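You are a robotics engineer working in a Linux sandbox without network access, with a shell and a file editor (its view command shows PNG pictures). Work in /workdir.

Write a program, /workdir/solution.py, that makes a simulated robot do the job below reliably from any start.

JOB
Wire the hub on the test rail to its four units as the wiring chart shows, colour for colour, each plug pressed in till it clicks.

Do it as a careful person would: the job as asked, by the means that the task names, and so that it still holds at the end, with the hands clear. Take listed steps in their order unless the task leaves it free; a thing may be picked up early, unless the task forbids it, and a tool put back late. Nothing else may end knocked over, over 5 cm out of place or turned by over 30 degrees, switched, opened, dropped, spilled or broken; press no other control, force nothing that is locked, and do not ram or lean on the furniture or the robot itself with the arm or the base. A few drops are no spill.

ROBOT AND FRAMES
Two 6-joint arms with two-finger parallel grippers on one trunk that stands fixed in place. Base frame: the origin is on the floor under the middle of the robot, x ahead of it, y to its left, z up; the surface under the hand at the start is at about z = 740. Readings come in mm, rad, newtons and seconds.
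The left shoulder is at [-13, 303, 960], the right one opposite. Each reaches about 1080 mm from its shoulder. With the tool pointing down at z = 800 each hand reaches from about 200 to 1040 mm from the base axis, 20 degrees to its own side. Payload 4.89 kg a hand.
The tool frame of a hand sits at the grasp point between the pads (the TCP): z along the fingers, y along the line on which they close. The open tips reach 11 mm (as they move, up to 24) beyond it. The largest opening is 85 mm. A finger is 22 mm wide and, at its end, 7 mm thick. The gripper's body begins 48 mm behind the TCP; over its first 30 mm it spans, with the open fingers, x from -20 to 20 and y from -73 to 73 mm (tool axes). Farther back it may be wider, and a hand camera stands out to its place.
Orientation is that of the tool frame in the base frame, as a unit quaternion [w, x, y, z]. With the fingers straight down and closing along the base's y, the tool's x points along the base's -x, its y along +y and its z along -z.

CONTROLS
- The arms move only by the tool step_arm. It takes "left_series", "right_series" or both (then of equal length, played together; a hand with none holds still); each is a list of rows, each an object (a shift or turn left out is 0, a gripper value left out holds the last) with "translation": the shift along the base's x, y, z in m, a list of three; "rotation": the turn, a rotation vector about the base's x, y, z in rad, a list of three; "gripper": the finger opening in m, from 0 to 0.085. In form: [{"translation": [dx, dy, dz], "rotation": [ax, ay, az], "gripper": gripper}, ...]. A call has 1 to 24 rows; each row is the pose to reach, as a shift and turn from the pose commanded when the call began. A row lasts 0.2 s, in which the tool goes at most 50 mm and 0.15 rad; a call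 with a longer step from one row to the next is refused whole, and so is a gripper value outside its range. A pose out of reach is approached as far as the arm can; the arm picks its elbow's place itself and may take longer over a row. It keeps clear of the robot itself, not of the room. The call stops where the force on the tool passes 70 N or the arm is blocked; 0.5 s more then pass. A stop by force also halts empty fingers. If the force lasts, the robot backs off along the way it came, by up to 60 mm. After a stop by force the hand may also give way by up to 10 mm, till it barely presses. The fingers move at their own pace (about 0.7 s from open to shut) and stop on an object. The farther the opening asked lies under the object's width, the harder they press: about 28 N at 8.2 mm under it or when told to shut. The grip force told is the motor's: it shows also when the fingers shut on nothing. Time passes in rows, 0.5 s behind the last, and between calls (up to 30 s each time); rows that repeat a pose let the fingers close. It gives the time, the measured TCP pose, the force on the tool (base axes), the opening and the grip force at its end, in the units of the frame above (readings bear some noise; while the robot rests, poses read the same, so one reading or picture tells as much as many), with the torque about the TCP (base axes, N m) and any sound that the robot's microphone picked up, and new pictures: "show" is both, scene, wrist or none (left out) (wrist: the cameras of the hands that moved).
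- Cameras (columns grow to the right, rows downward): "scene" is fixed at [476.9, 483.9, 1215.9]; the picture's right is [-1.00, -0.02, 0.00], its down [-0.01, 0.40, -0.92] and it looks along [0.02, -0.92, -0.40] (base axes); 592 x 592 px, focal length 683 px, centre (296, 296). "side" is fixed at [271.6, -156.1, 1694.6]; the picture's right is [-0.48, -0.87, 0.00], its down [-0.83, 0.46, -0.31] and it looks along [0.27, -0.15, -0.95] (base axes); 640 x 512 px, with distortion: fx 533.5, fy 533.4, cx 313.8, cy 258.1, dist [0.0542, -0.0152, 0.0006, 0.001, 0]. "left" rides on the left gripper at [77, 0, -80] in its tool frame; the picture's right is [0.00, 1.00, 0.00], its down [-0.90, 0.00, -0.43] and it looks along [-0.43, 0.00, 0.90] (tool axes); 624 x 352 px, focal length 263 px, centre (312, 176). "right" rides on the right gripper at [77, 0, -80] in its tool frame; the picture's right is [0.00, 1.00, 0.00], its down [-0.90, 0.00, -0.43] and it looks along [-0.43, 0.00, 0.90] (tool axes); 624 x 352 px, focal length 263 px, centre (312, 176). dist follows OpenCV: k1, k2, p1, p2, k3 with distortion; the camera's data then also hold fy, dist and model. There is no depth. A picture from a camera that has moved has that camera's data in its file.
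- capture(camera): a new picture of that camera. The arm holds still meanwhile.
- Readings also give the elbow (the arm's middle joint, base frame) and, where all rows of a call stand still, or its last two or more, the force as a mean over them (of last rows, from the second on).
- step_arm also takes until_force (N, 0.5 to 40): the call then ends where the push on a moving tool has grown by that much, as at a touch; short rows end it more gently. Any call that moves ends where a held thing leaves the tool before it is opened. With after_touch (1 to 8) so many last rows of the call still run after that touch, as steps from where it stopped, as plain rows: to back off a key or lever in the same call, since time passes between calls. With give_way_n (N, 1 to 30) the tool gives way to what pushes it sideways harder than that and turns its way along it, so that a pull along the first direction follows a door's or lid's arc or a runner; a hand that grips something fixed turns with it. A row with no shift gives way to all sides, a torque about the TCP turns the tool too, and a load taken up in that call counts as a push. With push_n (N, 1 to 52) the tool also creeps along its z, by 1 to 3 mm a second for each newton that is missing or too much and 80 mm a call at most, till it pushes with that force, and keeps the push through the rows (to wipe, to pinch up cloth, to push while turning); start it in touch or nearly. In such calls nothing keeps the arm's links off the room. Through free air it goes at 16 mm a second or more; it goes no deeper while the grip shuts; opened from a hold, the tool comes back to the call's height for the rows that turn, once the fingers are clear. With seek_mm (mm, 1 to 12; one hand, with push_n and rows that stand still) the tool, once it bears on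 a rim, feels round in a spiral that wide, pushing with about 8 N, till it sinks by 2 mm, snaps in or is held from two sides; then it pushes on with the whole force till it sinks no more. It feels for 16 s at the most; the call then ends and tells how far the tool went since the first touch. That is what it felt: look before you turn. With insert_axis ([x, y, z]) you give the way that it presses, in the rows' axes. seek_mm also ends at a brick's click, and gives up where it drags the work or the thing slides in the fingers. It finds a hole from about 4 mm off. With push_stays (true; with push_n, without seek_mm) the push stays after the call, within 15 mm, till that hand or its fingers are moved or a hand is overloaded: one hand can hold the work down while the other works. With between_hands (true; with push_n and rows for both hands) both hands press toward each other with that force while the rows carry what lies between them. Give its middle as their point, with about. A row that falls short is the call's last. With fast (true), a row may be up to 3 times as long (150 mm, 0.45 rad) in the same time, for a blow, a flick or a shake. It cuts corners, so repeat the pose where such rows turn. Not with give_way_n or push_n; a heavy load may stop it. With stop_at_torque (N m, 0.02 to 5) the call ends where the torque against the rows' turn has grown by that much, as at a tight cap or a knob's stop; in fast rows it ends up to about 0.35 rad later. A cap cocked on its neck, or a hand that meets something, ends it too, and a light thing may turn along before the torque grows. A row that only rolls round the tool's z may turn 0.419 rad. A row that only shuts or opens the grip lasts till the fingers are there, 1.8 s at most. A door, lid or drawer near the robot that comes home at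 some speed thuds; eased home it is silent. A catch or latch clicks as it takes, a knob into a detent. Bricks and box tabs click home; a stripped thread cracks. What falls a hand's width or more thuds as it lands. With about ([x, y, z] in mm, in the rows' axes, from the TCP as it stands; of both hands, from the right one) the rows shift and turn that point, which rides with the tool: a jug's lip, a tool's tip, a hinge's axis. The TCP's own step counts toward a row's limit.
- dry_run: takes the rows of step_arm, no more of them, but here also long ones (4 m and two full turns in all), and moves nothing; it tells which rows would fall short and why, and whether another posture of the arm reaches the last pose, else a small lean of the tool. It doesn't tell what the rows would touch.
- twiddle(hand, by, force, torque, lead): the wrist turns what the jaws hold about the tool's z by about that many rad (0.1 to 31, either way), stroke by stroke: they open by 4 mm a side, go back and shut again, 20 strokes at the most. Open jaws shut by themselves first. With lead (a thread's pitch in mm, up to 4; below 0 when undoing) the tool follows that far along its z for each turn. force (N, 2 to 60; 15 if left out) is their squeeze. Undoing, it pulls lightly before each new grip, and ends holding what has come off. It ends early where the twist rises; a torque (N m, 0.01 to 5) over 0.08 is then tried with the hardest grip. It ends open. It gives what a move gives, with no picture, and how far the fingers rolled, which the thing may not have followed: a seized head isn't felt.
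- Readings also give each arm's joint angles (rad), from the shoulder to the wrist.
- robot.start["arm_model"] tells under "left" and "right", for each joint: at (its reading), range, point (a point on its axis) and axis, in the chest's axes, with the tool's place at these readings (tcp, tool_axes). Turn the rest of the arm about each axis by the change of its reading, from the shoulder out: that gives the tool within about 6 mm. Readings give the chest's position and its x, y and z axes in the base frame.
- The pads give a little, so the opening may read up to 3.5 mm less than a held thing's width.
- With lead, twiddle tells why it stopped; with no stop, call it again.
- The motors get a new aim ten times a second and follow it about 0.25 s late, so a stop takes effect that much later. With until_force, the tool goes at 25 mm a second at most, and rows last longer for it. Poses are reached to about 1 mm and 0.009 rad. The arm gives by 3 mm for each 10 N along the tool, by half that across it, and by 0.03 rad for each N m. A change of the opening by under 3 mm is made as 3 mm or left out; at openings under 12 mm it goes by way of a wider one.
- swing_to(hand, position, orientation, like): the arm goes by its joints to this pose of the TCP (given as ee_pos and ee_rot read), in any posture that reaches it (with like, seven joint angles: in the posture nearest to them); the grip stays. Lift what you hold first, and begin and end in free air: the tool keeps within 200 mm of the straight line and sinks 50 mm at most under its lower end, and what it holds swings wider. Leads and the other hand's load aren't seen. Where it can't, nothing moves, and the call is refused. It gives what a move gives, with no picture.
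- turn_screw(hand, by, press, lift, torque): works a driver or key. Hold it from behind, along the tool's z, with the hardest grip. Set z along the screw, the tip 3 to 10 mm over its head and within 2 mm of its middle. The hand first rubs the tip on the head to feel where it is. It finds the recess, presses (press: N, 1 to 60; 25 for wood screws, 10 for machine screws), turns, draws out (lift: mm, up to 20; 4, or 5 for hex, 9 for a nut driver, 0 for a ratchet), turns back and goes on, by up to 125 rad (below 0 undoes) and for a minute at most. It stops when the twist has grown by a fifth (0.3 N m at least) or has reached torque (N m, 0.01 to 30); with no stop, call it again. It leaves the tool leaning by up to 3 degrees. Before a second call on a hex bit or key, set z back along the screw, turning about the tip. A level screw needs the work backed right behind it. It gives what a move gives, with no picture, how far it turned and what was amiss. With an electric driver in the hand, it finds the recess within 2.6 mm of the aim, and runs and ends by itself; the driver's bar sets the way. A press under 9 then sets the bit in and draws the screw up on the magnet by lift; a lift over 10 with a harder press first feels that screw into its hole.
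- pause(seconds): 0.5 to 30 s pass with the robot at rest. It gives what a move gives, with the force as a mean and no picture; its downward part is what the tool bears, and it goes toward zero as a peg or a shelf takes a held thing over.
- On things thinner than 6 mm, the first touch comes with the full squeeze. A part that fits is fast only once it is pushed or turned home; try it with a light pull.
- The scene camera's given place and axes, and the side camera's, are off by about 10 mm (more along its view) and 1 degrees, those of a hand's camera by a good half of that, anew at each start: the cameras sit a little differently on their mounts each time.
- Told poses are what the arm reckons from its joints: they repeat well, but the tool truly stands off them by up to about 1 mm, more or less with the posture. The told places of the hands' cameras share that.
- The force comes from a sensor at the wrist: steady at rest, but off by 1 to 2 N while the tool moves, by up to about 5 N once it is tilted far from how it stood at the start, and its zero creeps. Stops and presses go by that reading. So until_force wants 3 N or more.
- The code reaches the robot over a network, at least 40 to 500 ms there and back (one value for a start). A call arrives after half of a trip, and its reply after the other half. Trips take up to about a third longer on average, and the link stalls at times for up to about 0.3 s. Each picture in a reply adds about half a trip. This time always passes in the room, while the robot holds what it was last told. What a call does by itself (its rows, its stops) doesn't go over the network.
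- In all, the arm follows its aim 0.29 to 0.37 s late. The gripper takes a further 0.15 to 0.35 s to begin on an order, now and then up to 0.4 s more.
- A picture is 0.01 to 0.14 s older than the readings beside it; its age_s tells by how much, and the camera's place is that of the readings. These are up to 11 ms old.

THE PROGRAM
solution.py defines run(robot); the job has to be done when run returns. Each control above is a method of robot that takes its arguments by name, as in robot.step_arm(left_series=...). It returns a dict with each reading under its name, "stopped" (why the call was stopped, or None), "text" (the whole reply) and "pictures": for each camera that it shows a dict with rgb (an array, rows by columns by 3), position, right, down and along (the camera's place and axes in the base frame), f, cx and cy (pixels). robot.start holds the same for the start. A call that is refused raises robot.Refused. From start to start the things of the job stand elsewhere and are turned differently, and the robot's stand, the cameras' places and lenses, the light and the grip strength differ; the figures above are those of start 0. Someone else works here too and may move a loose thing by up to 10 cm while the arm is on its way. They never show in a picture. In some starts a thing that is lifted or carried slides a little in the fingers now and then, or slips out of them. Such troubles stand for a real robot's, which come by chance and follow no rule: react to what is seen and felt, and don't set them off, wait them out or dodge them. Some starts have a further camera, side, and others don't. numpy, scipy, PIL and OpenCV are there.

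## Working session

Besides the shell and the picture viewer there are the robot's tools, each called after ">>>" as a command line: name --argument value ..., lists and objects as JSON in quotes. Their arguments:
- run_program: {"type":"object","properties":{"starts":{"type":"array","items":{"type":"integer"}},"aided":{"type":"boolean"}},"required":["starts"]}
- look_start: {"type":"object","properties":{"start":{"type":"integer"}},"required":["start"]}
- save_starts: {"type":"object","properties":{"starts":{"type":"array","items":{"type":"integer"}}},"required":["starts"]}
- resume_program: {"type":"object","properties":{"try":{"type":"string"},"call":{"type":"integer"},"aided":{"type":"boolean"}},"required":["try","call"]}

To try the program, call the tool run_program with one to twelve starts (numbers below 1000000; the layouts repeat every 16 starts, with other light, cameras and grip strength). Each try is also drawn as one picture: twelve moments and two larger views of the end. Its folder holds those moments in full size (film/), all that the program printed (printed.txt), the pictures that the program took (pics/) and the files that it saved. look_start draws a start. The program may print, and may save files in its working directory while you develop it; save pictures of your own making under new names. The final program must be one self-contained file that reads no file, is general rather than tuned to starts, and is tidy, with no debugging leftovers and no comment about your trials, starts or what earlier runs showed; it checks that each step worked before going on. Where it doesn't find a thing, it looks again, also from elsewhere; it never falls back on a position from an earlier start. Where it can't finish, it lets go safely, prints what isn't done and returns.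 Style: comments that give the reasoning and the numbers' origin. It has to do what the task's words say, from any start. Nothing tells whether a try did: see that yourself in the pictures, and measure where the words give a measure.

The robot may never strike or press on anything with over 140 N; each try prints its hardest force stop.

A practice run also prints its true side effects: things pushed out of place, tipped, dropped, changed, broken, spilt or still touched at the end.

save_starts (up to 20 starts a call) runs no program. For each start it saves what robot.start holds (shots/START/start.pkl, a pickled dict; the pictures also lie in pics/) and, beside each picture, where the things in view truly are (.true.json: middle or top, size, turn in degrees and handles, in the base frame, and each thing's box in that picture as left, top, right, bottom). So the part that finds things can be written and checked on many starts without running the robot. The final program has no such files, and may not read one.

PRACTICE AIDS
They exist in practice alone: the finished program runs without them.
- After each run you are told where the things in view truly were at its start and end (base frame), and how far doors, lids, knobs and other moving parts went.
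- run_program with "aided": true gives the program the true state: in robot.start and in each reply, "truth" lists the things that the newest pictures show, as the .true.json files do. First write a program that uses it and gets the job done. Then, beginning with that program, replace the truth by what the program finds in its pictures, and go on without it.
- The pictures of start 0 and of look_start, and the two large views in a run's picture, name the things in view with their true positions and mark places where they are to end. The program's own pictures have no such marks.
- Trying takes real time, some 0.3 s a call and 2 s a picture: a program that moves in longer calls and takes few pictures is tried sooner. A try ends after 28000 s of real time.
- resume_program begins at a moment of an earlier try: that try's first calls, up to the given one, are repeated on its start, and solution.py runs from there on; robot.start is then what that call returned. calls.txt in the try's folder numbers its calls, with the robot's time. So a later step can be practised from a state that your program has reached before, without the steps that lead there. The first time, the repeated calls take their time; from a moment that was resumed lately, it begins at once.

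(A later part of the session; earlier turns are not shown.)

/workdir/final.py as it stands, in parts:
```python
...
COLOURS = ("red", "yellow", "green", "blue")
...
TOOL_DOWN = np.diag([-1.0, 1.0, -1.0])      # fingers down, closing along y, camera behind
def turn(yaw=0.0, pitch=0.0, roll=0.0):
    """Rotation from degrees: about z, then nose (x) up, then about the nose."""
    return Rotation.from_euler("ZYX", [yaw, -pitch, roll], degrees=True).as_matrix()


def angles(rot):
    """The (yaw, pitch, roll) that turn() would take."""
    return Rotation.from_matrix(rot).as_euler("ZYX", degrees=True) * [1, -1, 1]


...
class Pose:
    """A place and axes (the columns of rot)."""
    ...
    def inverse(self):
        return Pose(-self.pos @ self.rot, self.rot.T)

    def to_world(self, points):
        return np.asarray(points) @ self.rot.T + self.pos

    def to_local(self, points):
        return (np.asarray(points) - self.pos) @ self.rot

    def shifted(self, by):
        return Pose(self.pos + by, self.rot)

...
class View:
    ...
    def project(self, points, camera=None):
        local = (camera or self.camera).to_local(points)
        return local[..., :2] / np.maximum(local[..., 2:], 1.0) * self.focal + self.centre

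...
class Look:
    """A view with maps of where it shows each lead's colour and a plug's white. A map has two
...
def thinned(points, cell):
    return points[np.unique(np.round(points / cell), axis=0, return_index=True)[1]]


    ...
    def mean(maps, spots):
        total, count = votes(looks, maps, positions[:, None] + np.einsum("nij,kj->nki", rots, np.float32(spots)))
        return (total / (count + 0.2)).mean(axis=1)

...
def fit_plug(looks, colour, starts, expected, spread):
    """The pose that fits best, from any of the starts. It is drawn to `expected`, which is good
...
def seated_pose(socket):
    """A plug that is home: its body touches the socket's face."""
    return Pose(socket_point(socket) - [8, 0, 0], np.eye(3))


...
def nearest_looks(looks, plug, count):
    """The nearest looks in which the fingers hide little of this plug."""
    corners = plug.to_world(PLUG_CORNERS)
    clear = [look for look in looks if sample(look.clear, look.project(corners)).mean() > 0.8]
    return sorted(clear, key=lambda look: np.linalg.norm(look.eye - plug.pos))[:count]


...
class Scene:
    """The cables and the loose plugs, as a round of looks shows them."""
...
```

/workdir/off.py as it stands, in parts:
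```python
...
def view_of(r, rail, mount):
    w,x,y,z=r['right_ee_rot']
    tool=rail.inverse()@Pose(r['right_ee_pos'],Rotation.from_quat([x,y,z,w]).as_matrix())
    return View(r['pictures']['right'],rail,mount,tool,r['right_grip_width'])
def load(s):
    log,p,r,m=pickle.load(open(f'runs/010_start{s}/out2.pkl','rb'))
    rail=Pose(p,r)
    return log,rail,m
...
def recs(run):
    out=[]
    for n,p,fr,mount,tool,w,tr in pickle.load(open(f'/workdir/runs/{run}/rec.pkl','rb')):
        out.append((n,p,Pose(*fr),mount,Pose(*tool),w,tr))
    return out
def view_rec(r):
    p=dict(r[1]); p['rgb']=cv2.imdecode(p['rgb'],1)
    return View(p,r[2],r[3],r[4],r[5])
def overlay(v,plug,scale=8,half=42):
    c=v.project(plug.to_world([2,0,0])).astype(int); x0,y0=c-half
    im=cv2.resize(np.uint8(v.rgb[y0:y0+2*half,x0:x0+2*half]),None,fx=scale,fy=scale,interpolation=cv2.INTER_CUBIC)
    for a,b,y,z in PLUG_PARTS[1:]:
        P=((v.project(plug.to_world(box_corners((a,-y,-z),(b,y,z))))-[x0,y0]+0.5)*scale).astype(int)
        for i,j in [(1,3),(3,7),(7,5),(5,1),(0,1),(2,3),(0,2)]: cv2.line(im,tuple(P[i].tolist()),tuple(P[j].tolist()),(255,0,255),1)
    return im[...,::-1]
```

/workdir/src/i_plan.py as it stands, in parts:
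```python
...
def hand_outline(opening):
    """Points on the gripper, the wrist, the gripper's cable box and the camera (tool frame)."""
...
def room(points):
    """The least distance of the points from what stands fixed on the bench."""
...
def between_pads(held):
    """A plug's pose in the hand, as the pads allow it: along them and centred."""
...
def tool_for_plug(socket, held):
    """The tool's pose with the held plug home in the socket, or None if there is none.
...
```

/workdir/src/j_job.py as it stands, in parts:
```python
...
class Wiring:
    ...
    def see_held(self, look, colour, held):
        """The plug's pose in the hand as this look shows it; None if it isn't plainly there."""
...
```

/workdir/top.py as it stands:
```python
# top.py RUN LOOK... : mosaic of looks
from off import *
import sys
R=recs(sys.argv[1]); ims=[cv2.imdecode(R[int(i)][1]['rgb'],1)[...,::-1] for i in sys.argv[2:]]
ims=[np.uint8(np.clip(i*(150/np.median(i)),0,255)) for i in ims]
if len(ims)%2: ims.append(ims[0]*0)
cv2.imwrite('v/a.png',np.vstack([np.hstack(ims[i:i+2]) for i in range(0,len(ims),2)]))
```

```bash
cd /workdir && cat > t15.py <<'EOF'
from off import *
R=recs('020_start5'); ims=[]
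for r in R:
    if r[0] in (100,365):
        col='yellow' if r[0]==100 else 'red'
        held=between_pads(Pose([-5.7,0,20.2] if r[0]==100 else [-6.9,0,17.8],TOOL_DOWN@turn(0,-2,0)))
        sock='AIRSPEED' if r[0]==100 else 'HUB 2'
        look=Look(view_rec(r))
        W=Wiring.__new__(Wiring)
        h=W.see_held(look,col,held)
        print(h and (h.pos.round(1),angles(TOOL_DOWN@h.rot).round(1)))
        if h:
            tool=seated_pose(sock)@h.inverse()
            print(tool.pos, angles(tool.rot@TOOL_DOWN), room(tool.to_world(hand_outline(15))), tool_for_plug(sock,h))
        ims.append(np.uint8(np.clip(overlay(look.view,r[4]@(h or held),6,38)*1.6,0,255)))
cv2.imwrite('v/a.png',np.hstack(ims))
EOF
python t15.py; python t14.py
```

```text
(array([-5.8,  0.2, 18.7]), array([0. , 6.2, 4.8]))
[-11.68380006 126.44519757  73.39515826] [-0.52358739 -6.20525212 -4.83261522] -2.7222085470741604 None
(array([-5.7,  0.1, 19.1]), array([-0. ,  9.9,  4. ]))
[-10.34135203  18.25484663  73.97226181] [-0.70439313 -9.87698035 -4.0996474 ] -4.365756548807127 None
[-6.8  0.6 20.1] 90
[-6.2  0.4 20.4] [ 2. -0.  6.] 7.08 0.9987486600875854
[-6.2  0.6 19.6] [ 3. 15.  6.] 9.53 1.0
[-4.4  0.4 20.1] [  3. -10.   5.] 7.3 0.9985253810882568
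[-6.6  0.4 19.6] [2. 6. 5.] 7.02 0.9988462328910828
[-1.2  0.6 18.5] [  6. -32.   5.] 9.45 0.9991863965988159
[104. 119. 118.] [115. 132. 131.]
[-7.6  0.4 20. ] 102
[-9.7 -0.3 19.9] [ 1. -5.  2.] 8.74 0.5756528377532959
[-6.8 -0.2 20.2] [ 0. 10.  4.] 5.61 0.9129340052604675
[-1.3  0.4 19.6] [  5. -32.   6.] 9.14 0.963948130607605
[-9.4 -0.  19.5] [ 2. -5.  4.] 9.77 0.5546284317970276
[-13.4  -0.1  20.6] [  3. -16.   3.] 12.32 0.1024928018450737
[ 91. 105. 104.] [105. 121. 120.]/workdir/t14.py:13: RuntimeWarning: invalid value encountered in divide
  print(np.median(look.view.rgb,axis=(0,1)), (look.view.rgb/look.light)[0,0])
```

```bash
cd /workdir && cat > t16.py <<'EOF'
from off import *
import sys,re
for run in ['020_start5','020_start4','020_start14']:
    R=recs(run)
    seen=[]
    for r in R:
        for t in r[6] or []:
            if 'lead plug' in t['name']:
                k=(t['name'],tuple(np.round(np.array(t['centre'])/8)),round(t['yaw']/10))
                if k not in seen:
                    seen.append(k)
                    if run=='020_start5' and 'red' in t['name']: print(r[0],t['name'],r[2].to_local(t['centre']).round(),t['yaw'],t['tilt'],t['foot_top_z'])
    print(run,[(t['name'][:3],t['yaw'],t['tilt']) for r in R[-3:] for t in r[6] if 'lead plug' in t['name']])
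print([t for t in R[-1][6] if 'lead' in t['name']][:3])
EOF
python t16.py
```

```text
2 red lead plug [ 649. -272.  745.] -99.0 90 [740.0, 750.0]
2 red lead plug [ 645. -320.  745.] -97.0 90 [740.0, 750.0]
65 red lead plug [-177.   17.    5.] -92.0 90 [740.0, 750.0]
65 red lead plug [-176.  -36.    5.] -94.0 90 [740.0, 750.0]
187 red lead plug [-26.  25.   7.] -106.0 90 [740.0, 753.0]
187 red lead plug [-25.  16.  54.] -90.0 90 [789.0, 799.0]
202 red lead plug [-9. 29.  6.] -107.0 90 [740.0, 752.0]
202 red lead plug [-7. 17. 54.] -90.0 89 [789.0, 800.0]
218 red lead plug [-10.  17.  55.] -88.0 86 [789.0, 801.0]
234 red lead plug [-9. 28.  5.] -104.0 90 [740.0, 750.0]
234 red lead plug [-13.   2.   6.] -90.0 83 [739.0, 753.0]
252 red lead plug [-168.   46.    5.] -81.0 87 [740.0, 751.0]
252 red lead plug [-154.  -22.    5.] -92.0 90 [740.0, 750.0]
281 red lead plug [-26. 204.  54.] -90.0 88 [789.0, 800.0]
281 red lead plug [-199.   23.    8.] 172.0 86 [740.0, 756.0]
296 red lead plug [ -7. 205.  54.] -90.0 89 [789.0, 800.0]
296 red lead plug [-199.   25.    7.] 170.0 85 [739.0, 755.0]
313 red lead plug [-189.  125.   10.] 172.0 81 [741.0, 759.0]
331 red lead plug [-197.  120.    8.] 169.0 82 [739.0, 756.0]
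348 red lead plug [ -8. 204.  53.] -84.0 96 [786.0, 799.0]
348 red lead plug [-179.   56.    6.] -170.0 85 [739.0, 752.0]
365 red lead plug [-26.  17.  52.] -90.0 102 [784.0, 800.0]
372 red lead plug [-178.   55.    6.] -170.0 84 [739.0, 752.0]
020_start5 [('red', -84.0, 95), ('red', -170.0, 84), ('yel', -108.0, 90), ('yel', -96.0, 90), ('gre', -89.0, 90), ('gre', -93.0, 90), ('blu', -77.0, 90), ('blu', -101.0, 90), ('red', -84.0, 95), ('red', -170.0, 84), ('yel', -108.0, 90), ('yel', -96.0, 90), ('gre', -89.0, 90), ('gre', -93.0, 90), ('blu', -77.0, 90), ('blu', -101.0, 90), ('red', -83.0, 95), ('red', -90.0, 93), ('yel', -108.0, 90), ('yel', -96.0, 90), ('gre', -89.0, 90), ('gre', -93.0, 90), ('blu', -77.0, 90), ('blu', -101.0, 90)]
020_start4 [('red', -98.0, 90), ('red', -90.0, 90), ('yel', -95.0, 90), ('yel', -89.0, 90), ('gre', -89.0, 89), ('gre', -94.0, 89), ('blu', -89.0, 89), ('blu', -91.0, 89), ('red', -98.0, 90), ('red', -90.0, 90), ('yel', -95.0, 90), ('yel', -89.0, 90), ('gre', -89.0, 89), ('gre', -94.0, 89), ('blu', -89.0, 89), ('blu', -91.0, 89), ('red', -98.0, 90), ('red', -90.0, 90), ('yel', -95.0, 90), ('yel', -89.0, 90), ('gre', -89.0, 89), ('gre', -94.0, 89), ('blu', -89.0, 89), ('blu', -91.0, 89)]
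020_start14 [('red', -86.0, 90), ('red', -91.0, 90), ('yel', -96.0, 90), ('yel', -89.0, 90), ('gre', -90.0, 90), ('gre', -90.0, 89), ('blu', -90.0, 89), ('blu', -94.0, 90), ('red', -86.0, 90), ('red', -91.0, 90), ('yel', -96.0, 90), ('yel', -89.0, 90), ('gre', -90.0, 90), ('gre', -90.0, 89), ('blu', -90.0, 89), ('blu', -94.0, 90), ('red', -86.0, 90), ('red', -91.0, 90), ('yel', -96.0, 90), ('yel', -89.0, 90), ('gre', -90.0, 90), ('gre', -90.0, 89), ('blu', -90.0, 89), ('blu', -94.0, 90)]
[{'name': 'red signal lead', 'centre': [598.0, -160.0, 777.0], 'corners': [[576.0, -117.0, 768.0], [569.0, -203.0, 768.0], [661.0, -253.0, 794.0], [661.0, -67.0, 794.0]], 'top_z': 794.0}, {'name': 'red lead plug', 'centre': [679.0, -66.0, 794.0], 'size': [15.0, 10.0, 30.0], 'yaw': -86.0, 'tilt': 90, 'foot_top_z': [789.0, 799.0]}, {'name': 'red lead plug', 'centre': [679.0, -253.0, 794.0], 'size': [15.0, 10.0, 30.0], 'yaw': -91.0, 'tilt': 90, 'foot_top_z': [789.0, 799.0]}]
```

```bash
cd /workdir && cat > t17.py <<'EOF'
import json,glob
for s in range(16):
    T={}
    for f in glob.glob(f'shots/{s}/**/*.true.json',recursive=True):
        d=json.load(open(f))
        L=d if isinstance(d,list) else d.get('things',d)
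        for t in L:
            if 'lead plug' in t['name']: T[(t['name'][:1],tuple(t['centre']))]=(t['yaw'],t['tilt'],t['foot_top_z'][1])
    print(s,' '.join('%s(%d,%d|%d,%d,%d)'%(k[0],k[1][0],k[1][1],v[0]+90,v[1]-90,v[2]-740) for k,v in sorted(T.items())))
EOF
python t17.py; ls shots/6 shots/6/*
```

```text
0 b(648,-221|-15,0,10) b(661,-174|-15,0,10) g(616,-438|17,0,10) g(629,-484|17,0,10) r(663,-322|0,0,10) r(663,-274|0,0,10) y(644,-82|-3,0,10) y(646,-34|-3,0,10)
1 b(612,-190|-6,0,10) b(620,-142|-7,0,10) g(641,-448|-35,0,10) g(668,-409|-35,0,10) r(621,-360|-9,0,10) r(628,-312|-9,0,10) y(535,-106|11,0,10) y(540,-151|11,-3,11)
2 b(664,-240|-4,0,10) b(667,-193|-4,0,10) g(641,-476|-23,0,10) g(660,-432|-23,0,10) r(617,-380|-17,0,10) r(631,-334|-17,0,10) y(551,-76|17,0,10) y(565,-121|17,0,10)
3 b(752,-117|16,0,10) b(765,-163|16,0,10) g(711,-465|-6,0,10) g(716,-417|-6,0,10) r(734,-333|-24,0,10) r(753,-289|-24,0,10) y(619,-153|-18,0,10) y(633,-108|-18,0,10)
4 b(668,-179|7,0,10) b(674,-227|7,0,10) g(539,-437|-36,0,10) g(567,-396|-34,-2,11) r(607,-273|33,0,10) r(633,-314|33,0,10) y(617,-147|-4,0,10) y(620,-99|-4,0,10)
5 b(586,-189|13,0,10) b(593,-237|13,-3,11) g(575,-456|-6,0,10) g(580,-408|-6,0,10) r(645,-320|-7,0,10) r(649,-272|-9,0,10) y(540,-142|-21,0,10) y(557,-97|-21,0,10)
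6 b(595,-187|262,5,18) b(623,-235|-3,-7,13) g(535,-387|19,0,10) g(551,-432|19,0,10) r(636,-357|-21,0,10) r(640,-308|-20,0,10) y(585,-108|-10,0,10) y(594,-61|-10,0,10)
7 b(655,-238|-4,0,10) b(659,-190|-4,0,10) g(556,-428|-6,0,10) g(561,-380|-6,0,10) r(689,-355|-12,0,10) r(699,-308|-12,0,10) y(697,-59|21,0,10) y(714,-104|21,0,10)
8 b(573,-194|16,0,10) b(587,-240|16,0,10) g(517,-452|-27,0,10) g(535,-407|-27,-2,11) r(569,-295|25,0,10) r(590,-338|26,0,10) y(608,-91|-17,0,10) y(622,-45|-17,0,10)
9 b(743,-188|37,0,10) b(771,-227|38,0,10) g(724,-479|31,0,10) g(749,-520|31,0,10) r(723,-356|-25,0,10) r(749,-315|-27,-2,11) y(616,-109|16,0,10) y(629,-155|16,0,10)
10 b(577,-226|14,0,10) b(588,-273|14,0,10) g(644,-289|11,0,10) g(653,-336|11,0,10) r(666,-384|3,0,10) r(669,-432|3,0,10) y(626,-91|18,0,10) y(640,-137|18,0,10)
11 b(635,-293|5,0,10) b(640,-341|5,0,10) g(576,-457|-4,0,10) g(579,-409|-4,0,10) r(670,-212|4,0,10) r(674,-260|4,0,10) y(519,-156|5,0,10) y(523,-204|5,0,10)
12 b(623,-203|0,0,10) b(630,-249|0,0,10) g(704,-355|-13,0,10) g(715,-308|-13,0,10) r(643,-343|-10,0,10) r(652,-296|-10,0,10) y(572,-81|24,0,10) y(574,-114|30,0,10)
13 b(567,-262|-11,0,10) b(568,-222|-10,0,10) g(663,-478|-11,0,10) g(672,-431|-11,0,10) r(652,-354|-9,0,10) r(659,-306|-9,0,10) y(528,-194|-19,0,10) y(547,-94|11,0,10)
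14 b(600,-197|22,0,10) b(614,-243|23,0,10) g(509,-433|-17,0,10) g(511,-413|-27,0,10) r(599,-381|-17,0,10) r(604,-338|-20,-3,11) y(540,-106|-32,0,10) y(566,-65|-32,0,10)
15 b(661,-252|-17,0,10) b(675,-206|-17,0,10) g(623,-353|-30,0,10) g(647,-312|-30,0,10) r(548,-275|26,0,10) r(569,-318|26,0,10) y(640,-91|5,0,10) y(644,-139|5,0,10)
shots/6/start.pkl

shots/6:
pics
start.pkl

shots/6/pics:
000_left.json
000_left.png
000_left.true.json
000_right.json
000_right.png
000_right.true.json
000_scene.json
000_scene.png
000_scene.true.json
000_side.json
000_side.png
000_side.true.json
```

>>> look_start --start 6

```text
time_s: 0.0
left_ee_pos: [560.5, 18.5, 1073.7]
left_ee_rot: [0.0, 0.0, 1.0, 0.0]
left_ft_force: [0.0, 0.0, 0.0]
left_torque: [0.0, 0.0, 0.0]
left_grip_width: 85.1
left_gripper_force: 0.0
left_joint angles: [0.466, 0.332, 0.0, 1.358, 1.689, 1.571, 0.466]
left_elbow: [180.0, 351.8, 1362.1]
right_ee_pos: [351.7, -436.4, 1057.3]
right_ee_rot: [0.0, 0.0, 1.0, 0.0]
right_ft_force: [0.0, 0.0, 0.0]
right_torque: [0.0, 0.0, 0.0]
right_grip_width: 85.1
right_gripper_force: 0.0
right_joint angles: [-0.534, -0.578, 0.0, 2.19, 1.613, 1.571, -0.534]
right_elbow: [-136.0, -295.8, 1316.1]
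chest position: [-0.0, -0.0, 959.9]
chest axes: [[1.0, 0.0004, 0.0], [-0.0004, 1.0, 0.0], [0.0, 0.0, 1.0]]
head pan, tilt: [-0.372, 0.869]
pictures: runs/021_start6/pics/000_scene.png, runs/021_start6/pics/000_right.png, runs/021_start6/pics/000_left.png, runs/021_start6/pics/000_side.png
```

View /workdir/runs/021_start6/pics/000_scene.png

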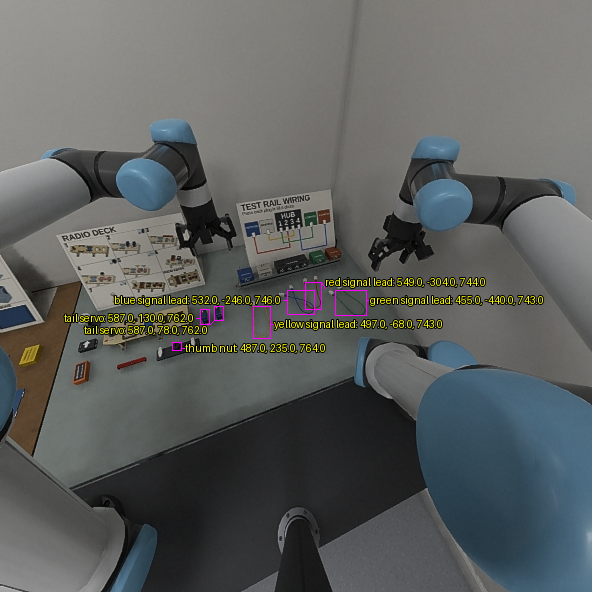

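```bash
cd /workdir && cat > t18.py <<'EOF'
from off import *
log,rail,m=load(6)
ims=[]
P=rail.to_local([595,-187,750])
c=[]
for r in log:
    if 'right' in r.get('pictures',{}):
        v=view_of(r,rail,m); p=v.project(P)
        if 60<p[0]<560 and 60<p[1]<290: c.append((np.linalg.norm(v.camera.pos-P),v,p))
for d,v,p in sorted(c,key=lambda x:x[0])[:3]:
    x,y=p.astype(int); ims.append(cv2.resize(np.uint8(np.clip(v.rgb[y-60:y+60,x-60:x+60,::-1]*1.3,0,255)),None,fx=3.5,fy=3.5,interpolation=cv2.INTER_CUBIC))
cv2.imwrite('v/a.png',np.hstack(ims))
EOF
python t18.py
```

```text
(no output)
```

View /workdir/v/a.png

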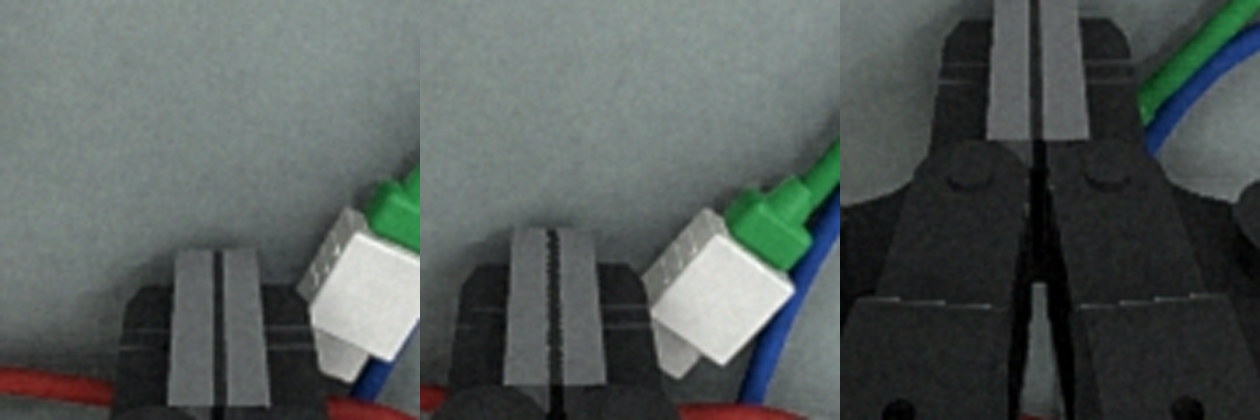

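```bash
cd /workdir && cat > t19.py <<'EOF'
from off import *
import re,pickle
out=[]
for run in ['019_start0','019_start19','020_start1','020_start2','020_start4','020_start5','020_start12','020_start14']:
    R=recs(run); L=open(f'runs/{run}/log.txt').read().split('\n')
    col=None
    for l in L:
        m=re.match(r' >wire \d+ +(\w+) <.*?> (\w+ ?\d?) G',l)
        if m: col,sock=m[1],m[2].strip()
        m=re.match(r'  =pick_plug (\d+) <(.*?)\|(.*?)>',l)
        if m:
            n=int(m[1]); pos=[float(x) for x in m[2].split(',')]; a=[float(x) for x in m[3].split(',')]
            held=Pose(pos,turn(*a)@TOOL_DOWN)
            r=next((r for r in R if n<r[0]<=n+4),None)
            if r is None or r[4].pos[0]<-60: continue
            ts=[t for t in r[6] if 'lead plug' in t['name']]
            t=min(ts,key=lambda t:np.linalg.norm(r[2].to_local(t['centre'])-(r[4]@held).pos))
            out.append((run,col,sock,(held.pos,held.rot),r[0],r[2].to_local(t['centre']),t['tilt']-90,t['foot_top_z']))
pickle.dump(out,open('v/held.pkl','wb')); print(len(out))
EOF
python t19.py
cat > t20.py <<'EOF'
from off import *
import pickle,sys
D=pickle.load(open('v/held.pkl','rb')); cache={}
W=Wiring.__new__(Wiring); rows=[]
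for run,col,sock,h,n,c,pitch,ft in D:
    if run not in cache: cache={run:recs(run)}
    r=next(r for r in cache[run] if r[0]==n); held=Pose(*h)
    look=Look(view_rec(r)); h2=W.see_held(look,col,held)
    b=r[4]@held
    if h2 is None: print(run,n,'None'); continue
    p=r[4]@h2
    tn=c+15*turn(0,pitch)[:,0]
    rows.append([pitch-angles(b.rot)[1],angles(p.rot)[1]-pitch,*(p.to_world([14,0,0])-tn),*(b.to_world([14,0,0])-tn),angles(p.rot)[2]-angles(b.rot)[2]])
    if len(sys.argv)>1: print(run[4:],n,col[0],sock[:5],np.round(rows[-1],1))
rows=np.array(rows); print('cols: true dpitch, fit pitch err, fit nose err xyz, blind nose err xyz, droll'); print(rows.mean(0).round(2)); print(rows.std(0).round(2)); print(abs(rows-rows.mean(0)).max(0).round(1))
EOF
python t20.py v
```

```text
66
start0 98 r HUB 2 [ 0.1  0.3 -1.7 -0.3  0.8 -1.6 -0.3  0.6 -0.6]
start0 130 r RECEI [ 0.1  0.4 -1.7  0.5  0.7 -1.5  0.4  0.6  0.9]
start0 162 y AIRSP [ 0.1 -0.2 -1.4 -0.4  0.4 -1.3 -0.4  0.6  0.2]
start0 193 y HUB 3 [ 0.1 -0.2 -1.   0.5 -0.  -0.6  0.5  0.6  2.1]
start0 224 g HUB 1 [-0.1  0.3 -1.8 -0.5  0.4 -1.9 -0.5  0.3  0.5]
start0 255 g COMPA [ 0.1  0.6 -1.7 -0.3  0.2 -1.4 -0.3  0.8 -1.3]
start0 288 b TELEM [-0.1  0.6 -1.5  0.3  0.8 -1.5  0.3  0.6  0.2]
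start0 321 b HUB 4 [-0.1  1.3 -1.3  0.1  0.8 -1.1  0.1  1.  -0.3]
start19 82 r HUB 2 [-0.1  0.4 -2.3 -0.  -0.4 -2.3 -0.1 -0.4  1.4]
start19 113 r RECEI [ 0.1  1.  -1.4  0.4 -1.4 -1.4  0.4 -1.7 -0.1]
start19 145 g HUB 1 [-0.3  0.5 -2.2 -0.  -0.3 -2.4 -0.1 -0.6  0.8]
start19 177 g COMPA [-0.2  1.3 -2.1 -0.2 -0.7 -1.6 -0.2 -0.8 -0.1]
start19 209 y AIRSP [-0.1 -0.2 -2.3  0.5 -1.4 -2.2  0.6 -1.1 -0.4]
start19 259 y HUB 3 [ 0.2  1.2 -2.1  0.9 -1.  -2.   0.9 -1.   2.5]
start19 292 b TELEM [-0.2  0.7 -1.7 -0.  -0.3 -1.7 -0.2 -0.6  3.1]
start19 385 b TELEM [ 0.1  1.  -1.6  0.1 -0.8 -1.6 -0.3 -1.5  3. ]
start19 480 b TELEM [-0.1  0.6 -2.8  0.5 -0.8 -2.7  0.2 -1.4  2.7]
start19 529 b HUB 4 [ 0.1  1.1 -1.5 -0.4 -1.8 -0.7 -0.3 -1.8 -2.3]
start1 82 r HUB 2 [ 3.1 -0.7 -1.9  0.1 -0.1 -1.7  0.1 -0.8 -1. ]
start1 112 r RECEI [ 0.1  0.5 -2.1  0.8  0.4 -1.5  0.8  0.5 -1.7]
start1 144 g HUB 1 [ 3.1  0.3 -1.8 -0.3  0.6 -1.4 -0.2 -0.1 -0.8]
start1 175 g COMPA [ 0.2  0.3 -2.1 -0.2  0.2 -1.3 -0.2  0.1 -0.9]
start1 206 y AIRSP [ 0.1  0.2 -1.4  0.2  0.6 -1.2  0.2  0.5  1.2]
start1 255 y HUB 3 [-0.9  0.2 -1.9 -0.   0.5 -1.1 -0.1  0.6  1.4]
start1 306 b TELEM [-0.1  0.7 -1.4  0.2  0.3 -1.3  0.1  0.1 -0.2]
start1 337 b HUB 4 [ 0.4  0.3 -1.2  0.3 -0.2 -1.1  0.3 -0.1 -0.5]
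start2 99 y AIRSP [-0.1  1.4 -1.7 -0.2  0.5 -1.4 -0.3  0.2  2.9]
start2 167 y HUB 3 [ 0.1  1.6 -1.4  0.1  0.7 -1.4  0.   0.1  2.3]
start2 199 r HUB 2 [-0.1  1.2 -1.5  0.2  0.9 -1.6  0.2  0.5 -0.2]
start2 231 r RECEI [-0.1  0.4 -1.3  0.3  0.6 -0.7  0.3  0.8 -0.8]
start2 316 r RECEI [ 3.9  2.  -1.7 -0.1  0.9 -1.3 -0.2  0.1  5.4]
start2 350 g HUB 1 [-0.2  1.5 -1.3  0.1  1.1 -1.5  0.1  0.4  1. ]
start2 382 g COMPA [-0.1  1.6 -1.6  0.   0.6 -0.9  0.   0.4  0.7]
start2 415 b TELEM [ 0.3  0.6 -1.4 -0.2  0.7 -1.3 -0.2  0.4 -0.9]
start2 447 b HUB 4 [ 0.1  0.8 -1.1  0.4  0.5 -0.2  0.3  0.2  1.2]
start4 100 y AIRSP [-0.2  1.2 -0.7 -0.3 -0.1 -0.6 -0.5 -0.3  4.6]
start4 150 y HUB 3 [-0.1  0.5 -0.7  0.6  0.  -0.7  0.5 -0.1  2.4]
start4 181 r HUB 2 [-0.1  1.4 -0.6  0.2  0.3 -0.9  0.1 -0.4  2.4]
start4 266 r RECEI [-0.1  1.  -1.3  0.5  0.6 -1.1  0.4  0.7  1.8]
start4 297 g COMPA [ 0.1  2.1 -0.7  0.3  0.3 -0.5  0.2 -0.1  2. ]
start4 327 g HUB 1 [ 0.1  1.3 -0.6 -0.1 -0.7 -0.8 -0.2 -1.2  0.7]
start4 372 b TELEM [ 0.   1.3 -0.8  0.   0.  -0.8 -0.1 -0.4  1.5]
start4 404 b HUB 4 [-0.1  0.7 -1.1  0.5  0.4 -1.2  0.4  0.1  1.8]
start5 100 y AIRSP [-0.2  8.4 -2.3 -0.5  3.3 -2.1 -0.7 -0.1  4.8]
start5 124 g HUB 1 [ 0.1  0.4 -2.  -0.2 -0.6 -2.  -0.4 -0.8  3.1]
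start5 156 g COMPA [-0.6  0.9 -2.3 -0.1  0.5 -1.8 -0.2  0.9  1.1]
start5 187 r HUB 2 [ 0.2  1.5 -2.2 -0.1  0.3 -2.3 -0.1 -0.2  0.8]
start5 281 r RECEI [-1.9  1.3 -1.8 -0.2  0.6 -2.  -0.3  0.2  1.4]
start5 365 r HUB 2 [12.3  0.7 -3.  -0.3  0.7 -1.5 -0.4 -1.   3.1]
start5 389 r HUB 2 [ 3.1  0.1 -3.1 -0.5  0.2 -2.8 -0.5 -0.2  0.3]
start12 80 r HUB 2 [-0.2  1.1 -1.8 -0.4 -0.2 -1.9 -0.4 -0.5  1.7]
start12 112 r RECEI [ 0.1  0.9 -1.  -0.7 -0.3 -1.1 -0.7 -0.7  1.8]
start12 143 y AIRSP [-0.2  1.4 -0.7 -0.8 -0.4 -0.9 -0.9 -0.9  3.2]
start12 173 y HUB 3 [-0.2  1.6 -1.2 -0.4  0.2 -1.3 -0.5 -0.2  1.4]
start12 204 g HUB 1 [ 0.4  0.9 -1.4 -0.2  0.2 -1.5 -0.2 -0.1  1.5]
start12 271 g COMPA [-4.9  0.5 -1.5 -0.2 -0.3 -1.5 -0.2 -0.1  0.3]
start12 322 b TELEM [-0.3  0.3 -1.6 -0.6  0.6 -1.6 -0.7  0.4 -0.3]
start12 354 b HUB 4 [ 0.2  1.1 -1.9 -0.5  0.3 -2.3 -0.6 -0.2  1.7]
start14 64 y AIRSP [-0.2  0.8 -1.  -0.6  0.6 -0.9 -0.7  0.4  2.1]
start14 96 y HUB 3 [-0.4  0.4 -1.7 -1.   0.8 -1.7 -1.   0.8  1.7]
start14 127 r HUB 2 [ 0.1  0.5 -1.  -0.9  0.5 -0.8 -1.   0.4  0.8]
start14 194 r RECEI [ 0.7  0.8 -1.6 -0.7  1.2 -1.1 -0.8  0.9  2.1]
start14 261 g HUB 1 [ 0.2  1.2 -1.4 -1.   0.7 -1.5 -1.1  0.4  2. ]
start14 293 g COMPA [-0.1  1.2 -0.4 -0.1 -0.9 -0.7 -0.2 -1.5  2.3]
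start14 336 b TELEM [ 0.   0.4 -1.2 -1.  -0.2 -1.2 -1.1 -0.3  0.6]
start14 367 b HUB 4 [ 0.4  1.1 -1.  -1.1  0.5 -1.2 -1.1  0.1  1.6]
cols: true dpitch, fit pitch err, fit nose err xyz, blind nose err xyz, droll
[ 0.26  0.93 -1.56 -0.11  0.2  -1.41 -0.17 -0.09  1.18]
[1.83 1.08 0.55 0.45 0.74 0.53 0.46 0.68 1.52]
[12.   7.5  1.5  1.1  3.1  1.4  1.   1.7  4.3]
```

```bash
cd /workdir && for r in 019_start19 020_start1 020_start12 020_start14 020_start4; do echo == $r; grep -n -B2 -A8 ">free_plug" runs/$r/log.txt | grep -v "^--" | grep "free_plug [0-9]\|>drag\|^[0-9]*-   \[\|call .*  [0-9]" | sed 's/^[0-9]*[-:]//; s/\.[0-9]//g' | cut -c1-200; done
```

```text
== 019_start19
SURVEY call 230 looks 74 t 6200 cpu 3 seated 5  07 03 04 00 00
   [y [<-58,23,6|-42,-3,14>]] [b [<-181,65,5|-5,-0,0> <-170,96,5|-12,-0,0>]]
 >free_plug 230  yellow <-58,23,6|-42,-3,14>
 >drag 230 G(1 <-91,53,26|-40,30,0>) <-95,41,0|42,-0,0>
SURVEY call 248 looks 81 t 6700 cpu 3 seated 5  05 02 03 09 07
   [y [<-162,-2,6|-49,-2,9>]] [b [<-230,57,5|-11,-0,0> <-225,80,5|-25,-0,0>]]
== 020_start1
SURVEY call 226 looks 74 t 5640 cpu 3 seated 5  06 07 01 02 02
   [y [<-54,34,5|-34,0,9>]] [b [<-175,73,5|6,-0,0> <-175,122,5|8,-0,0>]]
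 >free_plug 226  yellow <-54,34,5|-34,0,9>
 >drag 226 G(1 <-93,60,26|-30,15,0>) <-90,22,0|34,-0,0>
SURVEY call 244 looks 81 t 6080 cpu 3 seated 5  07 04 00 03 06
   [y [<-157,-7,5|-40,-0,0>]] [b [<-175,73,5|6,-0,0> <-174,121,5|9,-0,0>]]
== 020_start12
SURVEY call 225 looks 74 t 5860 cpu 3 seated 5  01 00 09 05 03
   [g [<-149,-108,5|-135,-0,0>]] [b [<-176,36,5|-8,-0,0> <-177,79,5|-8,-0,0>]]
 >free_plug 225  green <-149,-108,5|-135,-0,0>
 >drag 225 G(1 <-124,-73,26|85,-30,-0>) <-141,112,0|45,-0,0>
SURVEY call 243 looks 81 t 6350 cpu 4 seated 5  01 01 03 05 03
   [g [<-188,-70,6|-138,-7,-1>]] [b [<-177,80,5|-8,-0,0> <-178,62,5|12,-0,0>]]
 >free_plug 243  green <-188,-70,6|-138,-7,-1>
 >drag 243 G(1 <-159,-27,29|85,15,-0>) <-71,113,0|45,-0,0>
SURVEY call 260 looks 88 t 6810 cpu 3 seated 5  01 00 01 05 04
   [g [<-160,-78,5|-125,-0,0>]] [b [<-178,62,5|11,-0,0> <-177,80,5|-8,-0,0>]]
SURVEY call 292 looks 97 t 7530 cpu 2 seated 6  01 00 03 05 03 01
   [b [<-178,62,5|11,-0,0> <-177,80,5|-8,-0,0>]]
 >free_plug 292  blue <-177,80,5|-8,-0,0>
 >drag 292 G(0 <-223,86,26|-12,-15,-0>) <32,39,0|8,-0,0>
SURVEY call 310 looks 104 t 7950 cpu 2 seated 6  00 00 04 05 03 01
   [b [<-167,59,5|6,-0,0> <-155,94,5|-1,-0,0>]]
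== 020_start14
SURVEY call 165 looks 56 t 4250 cpu 5 seated 3  05 03 02
   [r [<-155,133,5|62,-0,0>]] [g [<-176,-143,5|-28,-0,0> <-178,-163,5|-17,-0,0>]] [b [<-168,64,5|-3,-0,0> <-182,122,5|-3,-0,0>]]
 >free_plug 165  red <-155,133,5|62,-0,0>
 >drag 165 G(0 <-174,95,26|63,-15,0>) <-139,-34,0|-45,-0,0>
    call 173 t 4510 <-196,156,29|18,-15,-0> w 20 F [0, 0, 1]  4 : the force on the tool changed by as muc 
SURVEY call 183 looks 63 t 4700 cpu 4 seated 3  01 02 01
   [r [<-165,184,6|49,-0,-9>]] [g [<-176,-143,5|-28,-0,0> <-178,-163,5|-17,-0,0>]] [b [<-181,129,5|27,-0,0> <-205,178,5|24,-0,0>]]
SURVEY call 232 looks 79 t 5850 cpu 3 seated 4  05 02 02 01
   [g [<-176,-143,5|-28,-0,0> <-178,-163,5|-17,-0,0>]] [b [<-179,84,5|6,-0,0> <-202,189,5|31,-0,0>]]
 >free_plug 232  green <-176,-143,5|-28,-0,0>
 >drag 232 G(0 <-208,-126,26|-30,15,0>) <-81,93,0|28,-0,0>
SURVEY call 250 looks 86 t 6270 cpu 3 seated 4  08 03 01 09
   [g [<-170,-117,5|-6,-0,0> <-178,-162,5|-9,-0,0>]] [b [<-202,189,5|31,-0,0> <-179,84,5|6,-0,0>]]
== 020_start4
SURVEY call 202 looks 70 t 5890 cpu 5 seated 3  08 08 00
   [r [<-170,-84,5|-64,-0,0>]] [g [<-162,-134,6|-66,-3,-1> <-187,-145,5|-57,-0,0>]] [b [<-184,102,5|-10,-0,0> <-175,40,5|-11,-0,0>]]
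 >free_plug 202  red <-170,-84,5|-64,-0,0>
 >drag 202 G(3 <-198,11,28|86,-30,0>) <-93,170,0|45,-0,0>
SURVEY call 219 looks 77 t 6410 cpu 4 seated 3  04 06 00
   [r [<-264,4,6|-121,-5,-0>]] [g [<-188,-68,5|-49,-0,0> <-208,-103,5|-46,-0,0>]] [b [<-175,40,5|-11,-0,0>]]
 >drag 219 G(0 <-330,98,26|63,15,0>) <11,103,0|19,-0,0>
SURVEY call 237 looks 84 t 6900 cpu 3 seated 3  05 06 00
   [r [<-264,4,6|-121,-5,1>]] [g [<-188,-68,5|-49,-0,0> <-208,-103,5|-46,-0,0>]] [b [<-173,43,5|-6,-0,0>]]
 >free_plug 237  red <-264,4,6|-121,-5,1>
 >drag 237 G(1 <-245,36,26|63,-30,-0>) <5,174,0|45,-0,0>
SURVEY call 255 looks 91 t 7420 cpu 3 seated 3  08 06 00
   [r [<-182,-9,6|-73,-4,0>]] [g [<-208,-103,5|-46,-0,0> <-188,-68,5|-49,-0,0>]] [b [<-174,43,5|-6,-0,0>]]
```

```bash
cd /workdir && cat > t21.py <<'EOF'
from off import *
from scipy.spatial.distance import cdist
from scipy.sparse.csgraph import dijkstra
def way_along(cable, start):
    points = np.vstack([start, thinned(cable, 4.0)])
    gaps = cdist(points, points)
    way = dijkstra(gaps * np.maximum(1, gaps / 12), indices=0)
    tree = cKDTree(points)
    return lambda point: way[tree.query(point)[1]]
for run in ['020_start5','020_start1']:
    R=recs(run)
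    s=Scene([Look(view_rec(r)) for r in R[8:15]],{})
    for c in COLOURS:
        a,b=s.loose[c]
        print(c,way_along(s.cables[c],a.pos)(b.pos))
R=recs('020_start5')
s=Scene([Look(view_rec(r)) for r in R[72:79]],{'HUB 1':'green','COMPASS':'green','HUB 2':'red'})
print(way_along(s.cables['green'],seated_pose('HUB 1').pos)(seated_pose('COMPASS').pos))
w=way_along(s.cables['red'],s.loose['red'][0].pos)
for p in sorted(thinned(s.cables['red'],15),key=w): print(p.round(),round(w(p)),end='; ')
EOF
python t21.py; python top.py 020_start5 72 73 76 77
```

```text
red 159.55252306749088
yellow 155.52303291429456
green 164.7594659777887
blue 169.87285414363282
red 157.85200578042824
yellow 129.17301905087146
green 157.94248301352962
blue 165.20955187775198
370.3837175549353
[-21.  35.   8.] 12; [-22.  30.   2.] 14; [-37.  36.   6.] 28; [-37.  36.   8.] 28; [-40.  36.   8.] 31; [-43.  37.   6.] 33; [-47.  39.   8.] 40; [-52.  40.   5.] 43; [-61.  44.   8.] 54; [-67.  44.   5.] 61; [-82.  49.   4.] 75; [-93.  52.   4.] 86; [-97.  54.   2.] 91; [-111.   57.    4.] 104; [-126.   61.    2.] 123; [-141.   59.    2.] 135; [-154.   53.    5.] 149; [-157.   50.    5.] 153; [-161.   44.    6.] 161; [-162.   38.   10.] 167; [-163.   26.   12.] 178; [-161.   20.   17.] 185; [-20.  17.  50.] 186; [-21.  14.  54.] 191; [-157.   14.   18.] 192; [-151.   10.   23.] 200; [-37.  17.  54.] 204; [-146.    7.   24.] 208; [-139.    5.   26.] 214; [-51.  16.  54.] 220; [-55.  15.  53.] 221; [-127.    6.   32.] 229; [-123.    8.   32.] 230; [-67.  15.  48.] 232; [-112.    9.   35.] 243; [-108.   10.   38.] 248; [-82.  13.  44.] 249; [-97.  12.  41.] 260; 
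```

View /workdir/v/a.png

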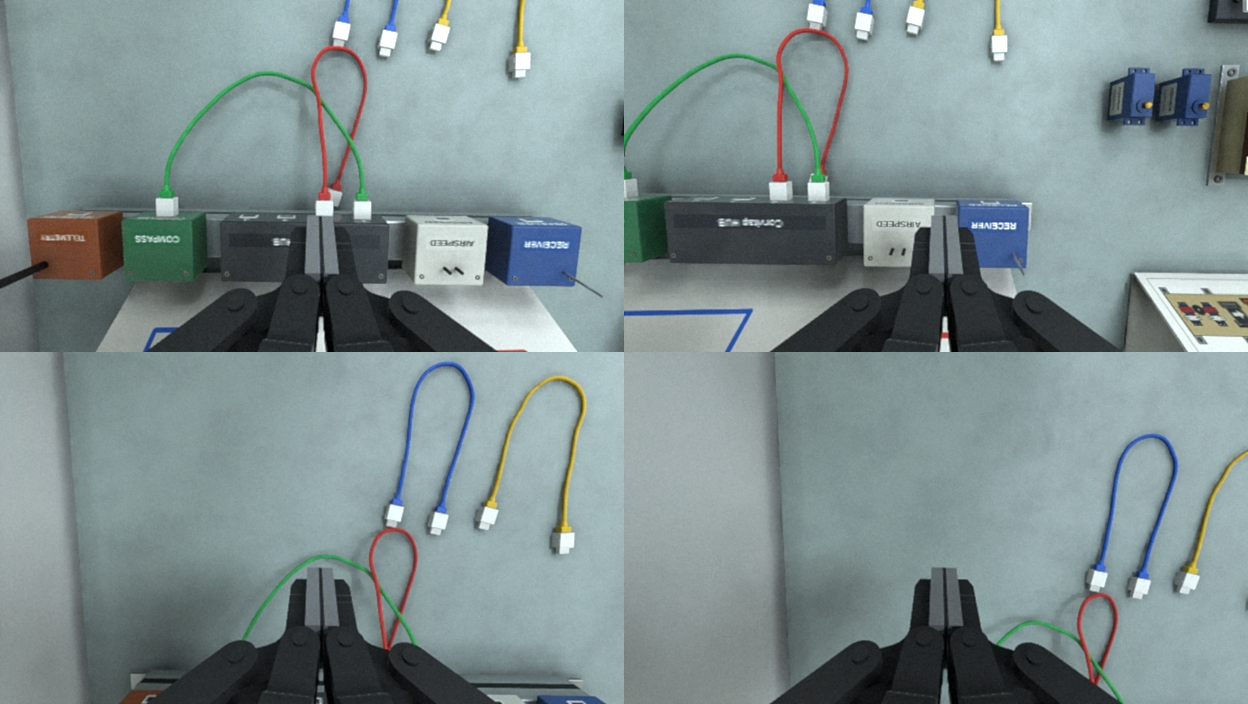

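```bash
cd /workdir && cat > t22.py <<'EOF'
from off import *
CH={'red': ['RECEIVER', 'HUB 2'], 'yellow': ['AIRSPEED', 'HUB 3'], 'green': ['HUB 1', 'COMPASS'], 'blue': ['HUB 4', 'TELEMETRY']}
for run in ['019_start0','019_start19','020_start1','020_start2','020_start4','020_start12','020_start14']:
    R=recs(run); looks=[Look(view_rec(r)) for r in R[-7:]]
    o=[]
    for c,ss in CH.items():
        for s in ss:
            e=seated_pose(s); L=nearest_looks(looks,e,3)
            for off in (0,-4):
                e2=e.shifted([off,0,0])
                p,m=fit_plug(L,c,[e2],e2,np.array([5,1,1,.05,.1,.15]))
                o.append(p.pos[0]-e.pos[0])
    print(run,np.round(o[::2],1),np.round(o[1::2],1), len(L))
EOF
time python t22.py
```

```text
019_start0 [-0.3 -0.  -0.   0.1 -0.1 -0.7 -0.3 -0.5] [-0.3 -0.1 -0.1  0.  -0.1 -0.9 -0.3 -0.5] 2
019_start19 [-0.4 -0.8 -0.3 -0.2 -0.2 -0.9 -0.1 -1.5] [-0.8 -0.8 -0.4 -0.2 -0.2 -1.  -0.2 -1.5] 2
020_start1 [-0.4 -0.6 -0.4 -0.3 -0.6 -1.4 -0.5 -1.4] [-0.4 -0.6 -0.4 -0.4 -0.6 -1.3 -0.6 -1.5] 2
020_start2 [-0.5 -0.5 -0.3 -0.5 -0.5 -1.5 -0.5 -1. ] [-0.6 -0.5 -0.3 -0.6 -0.5 -1.6 -0.5 -1.2] 2
020_start4 [-1.  -1.9 -0.9 -1.4 -1.  -2.1 -0.9 -1.6] [-1.3 -1.9 -0.9 -1.4 -1.  -2.2 -1.  -1.6] 2
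020_start12 [-0.8 -0.1 -0.8  0.1 -0.1 -0.4 -0.3 -0.1] [-0.9 -0.1 -0.8  0.1 -0.1 -0.4 -0.3 -0.2] 2
020_start14 [-1.  -0.5 -0.5 -1.  -0.4 -1.1 -0.6 -1.5] [-1.  -0.5 -0.5 -1.  -0.4 -1.1 -0.6 -1.5] 2
real	0m14.953s
user	0m27.519s
sys	0m0.303s
```

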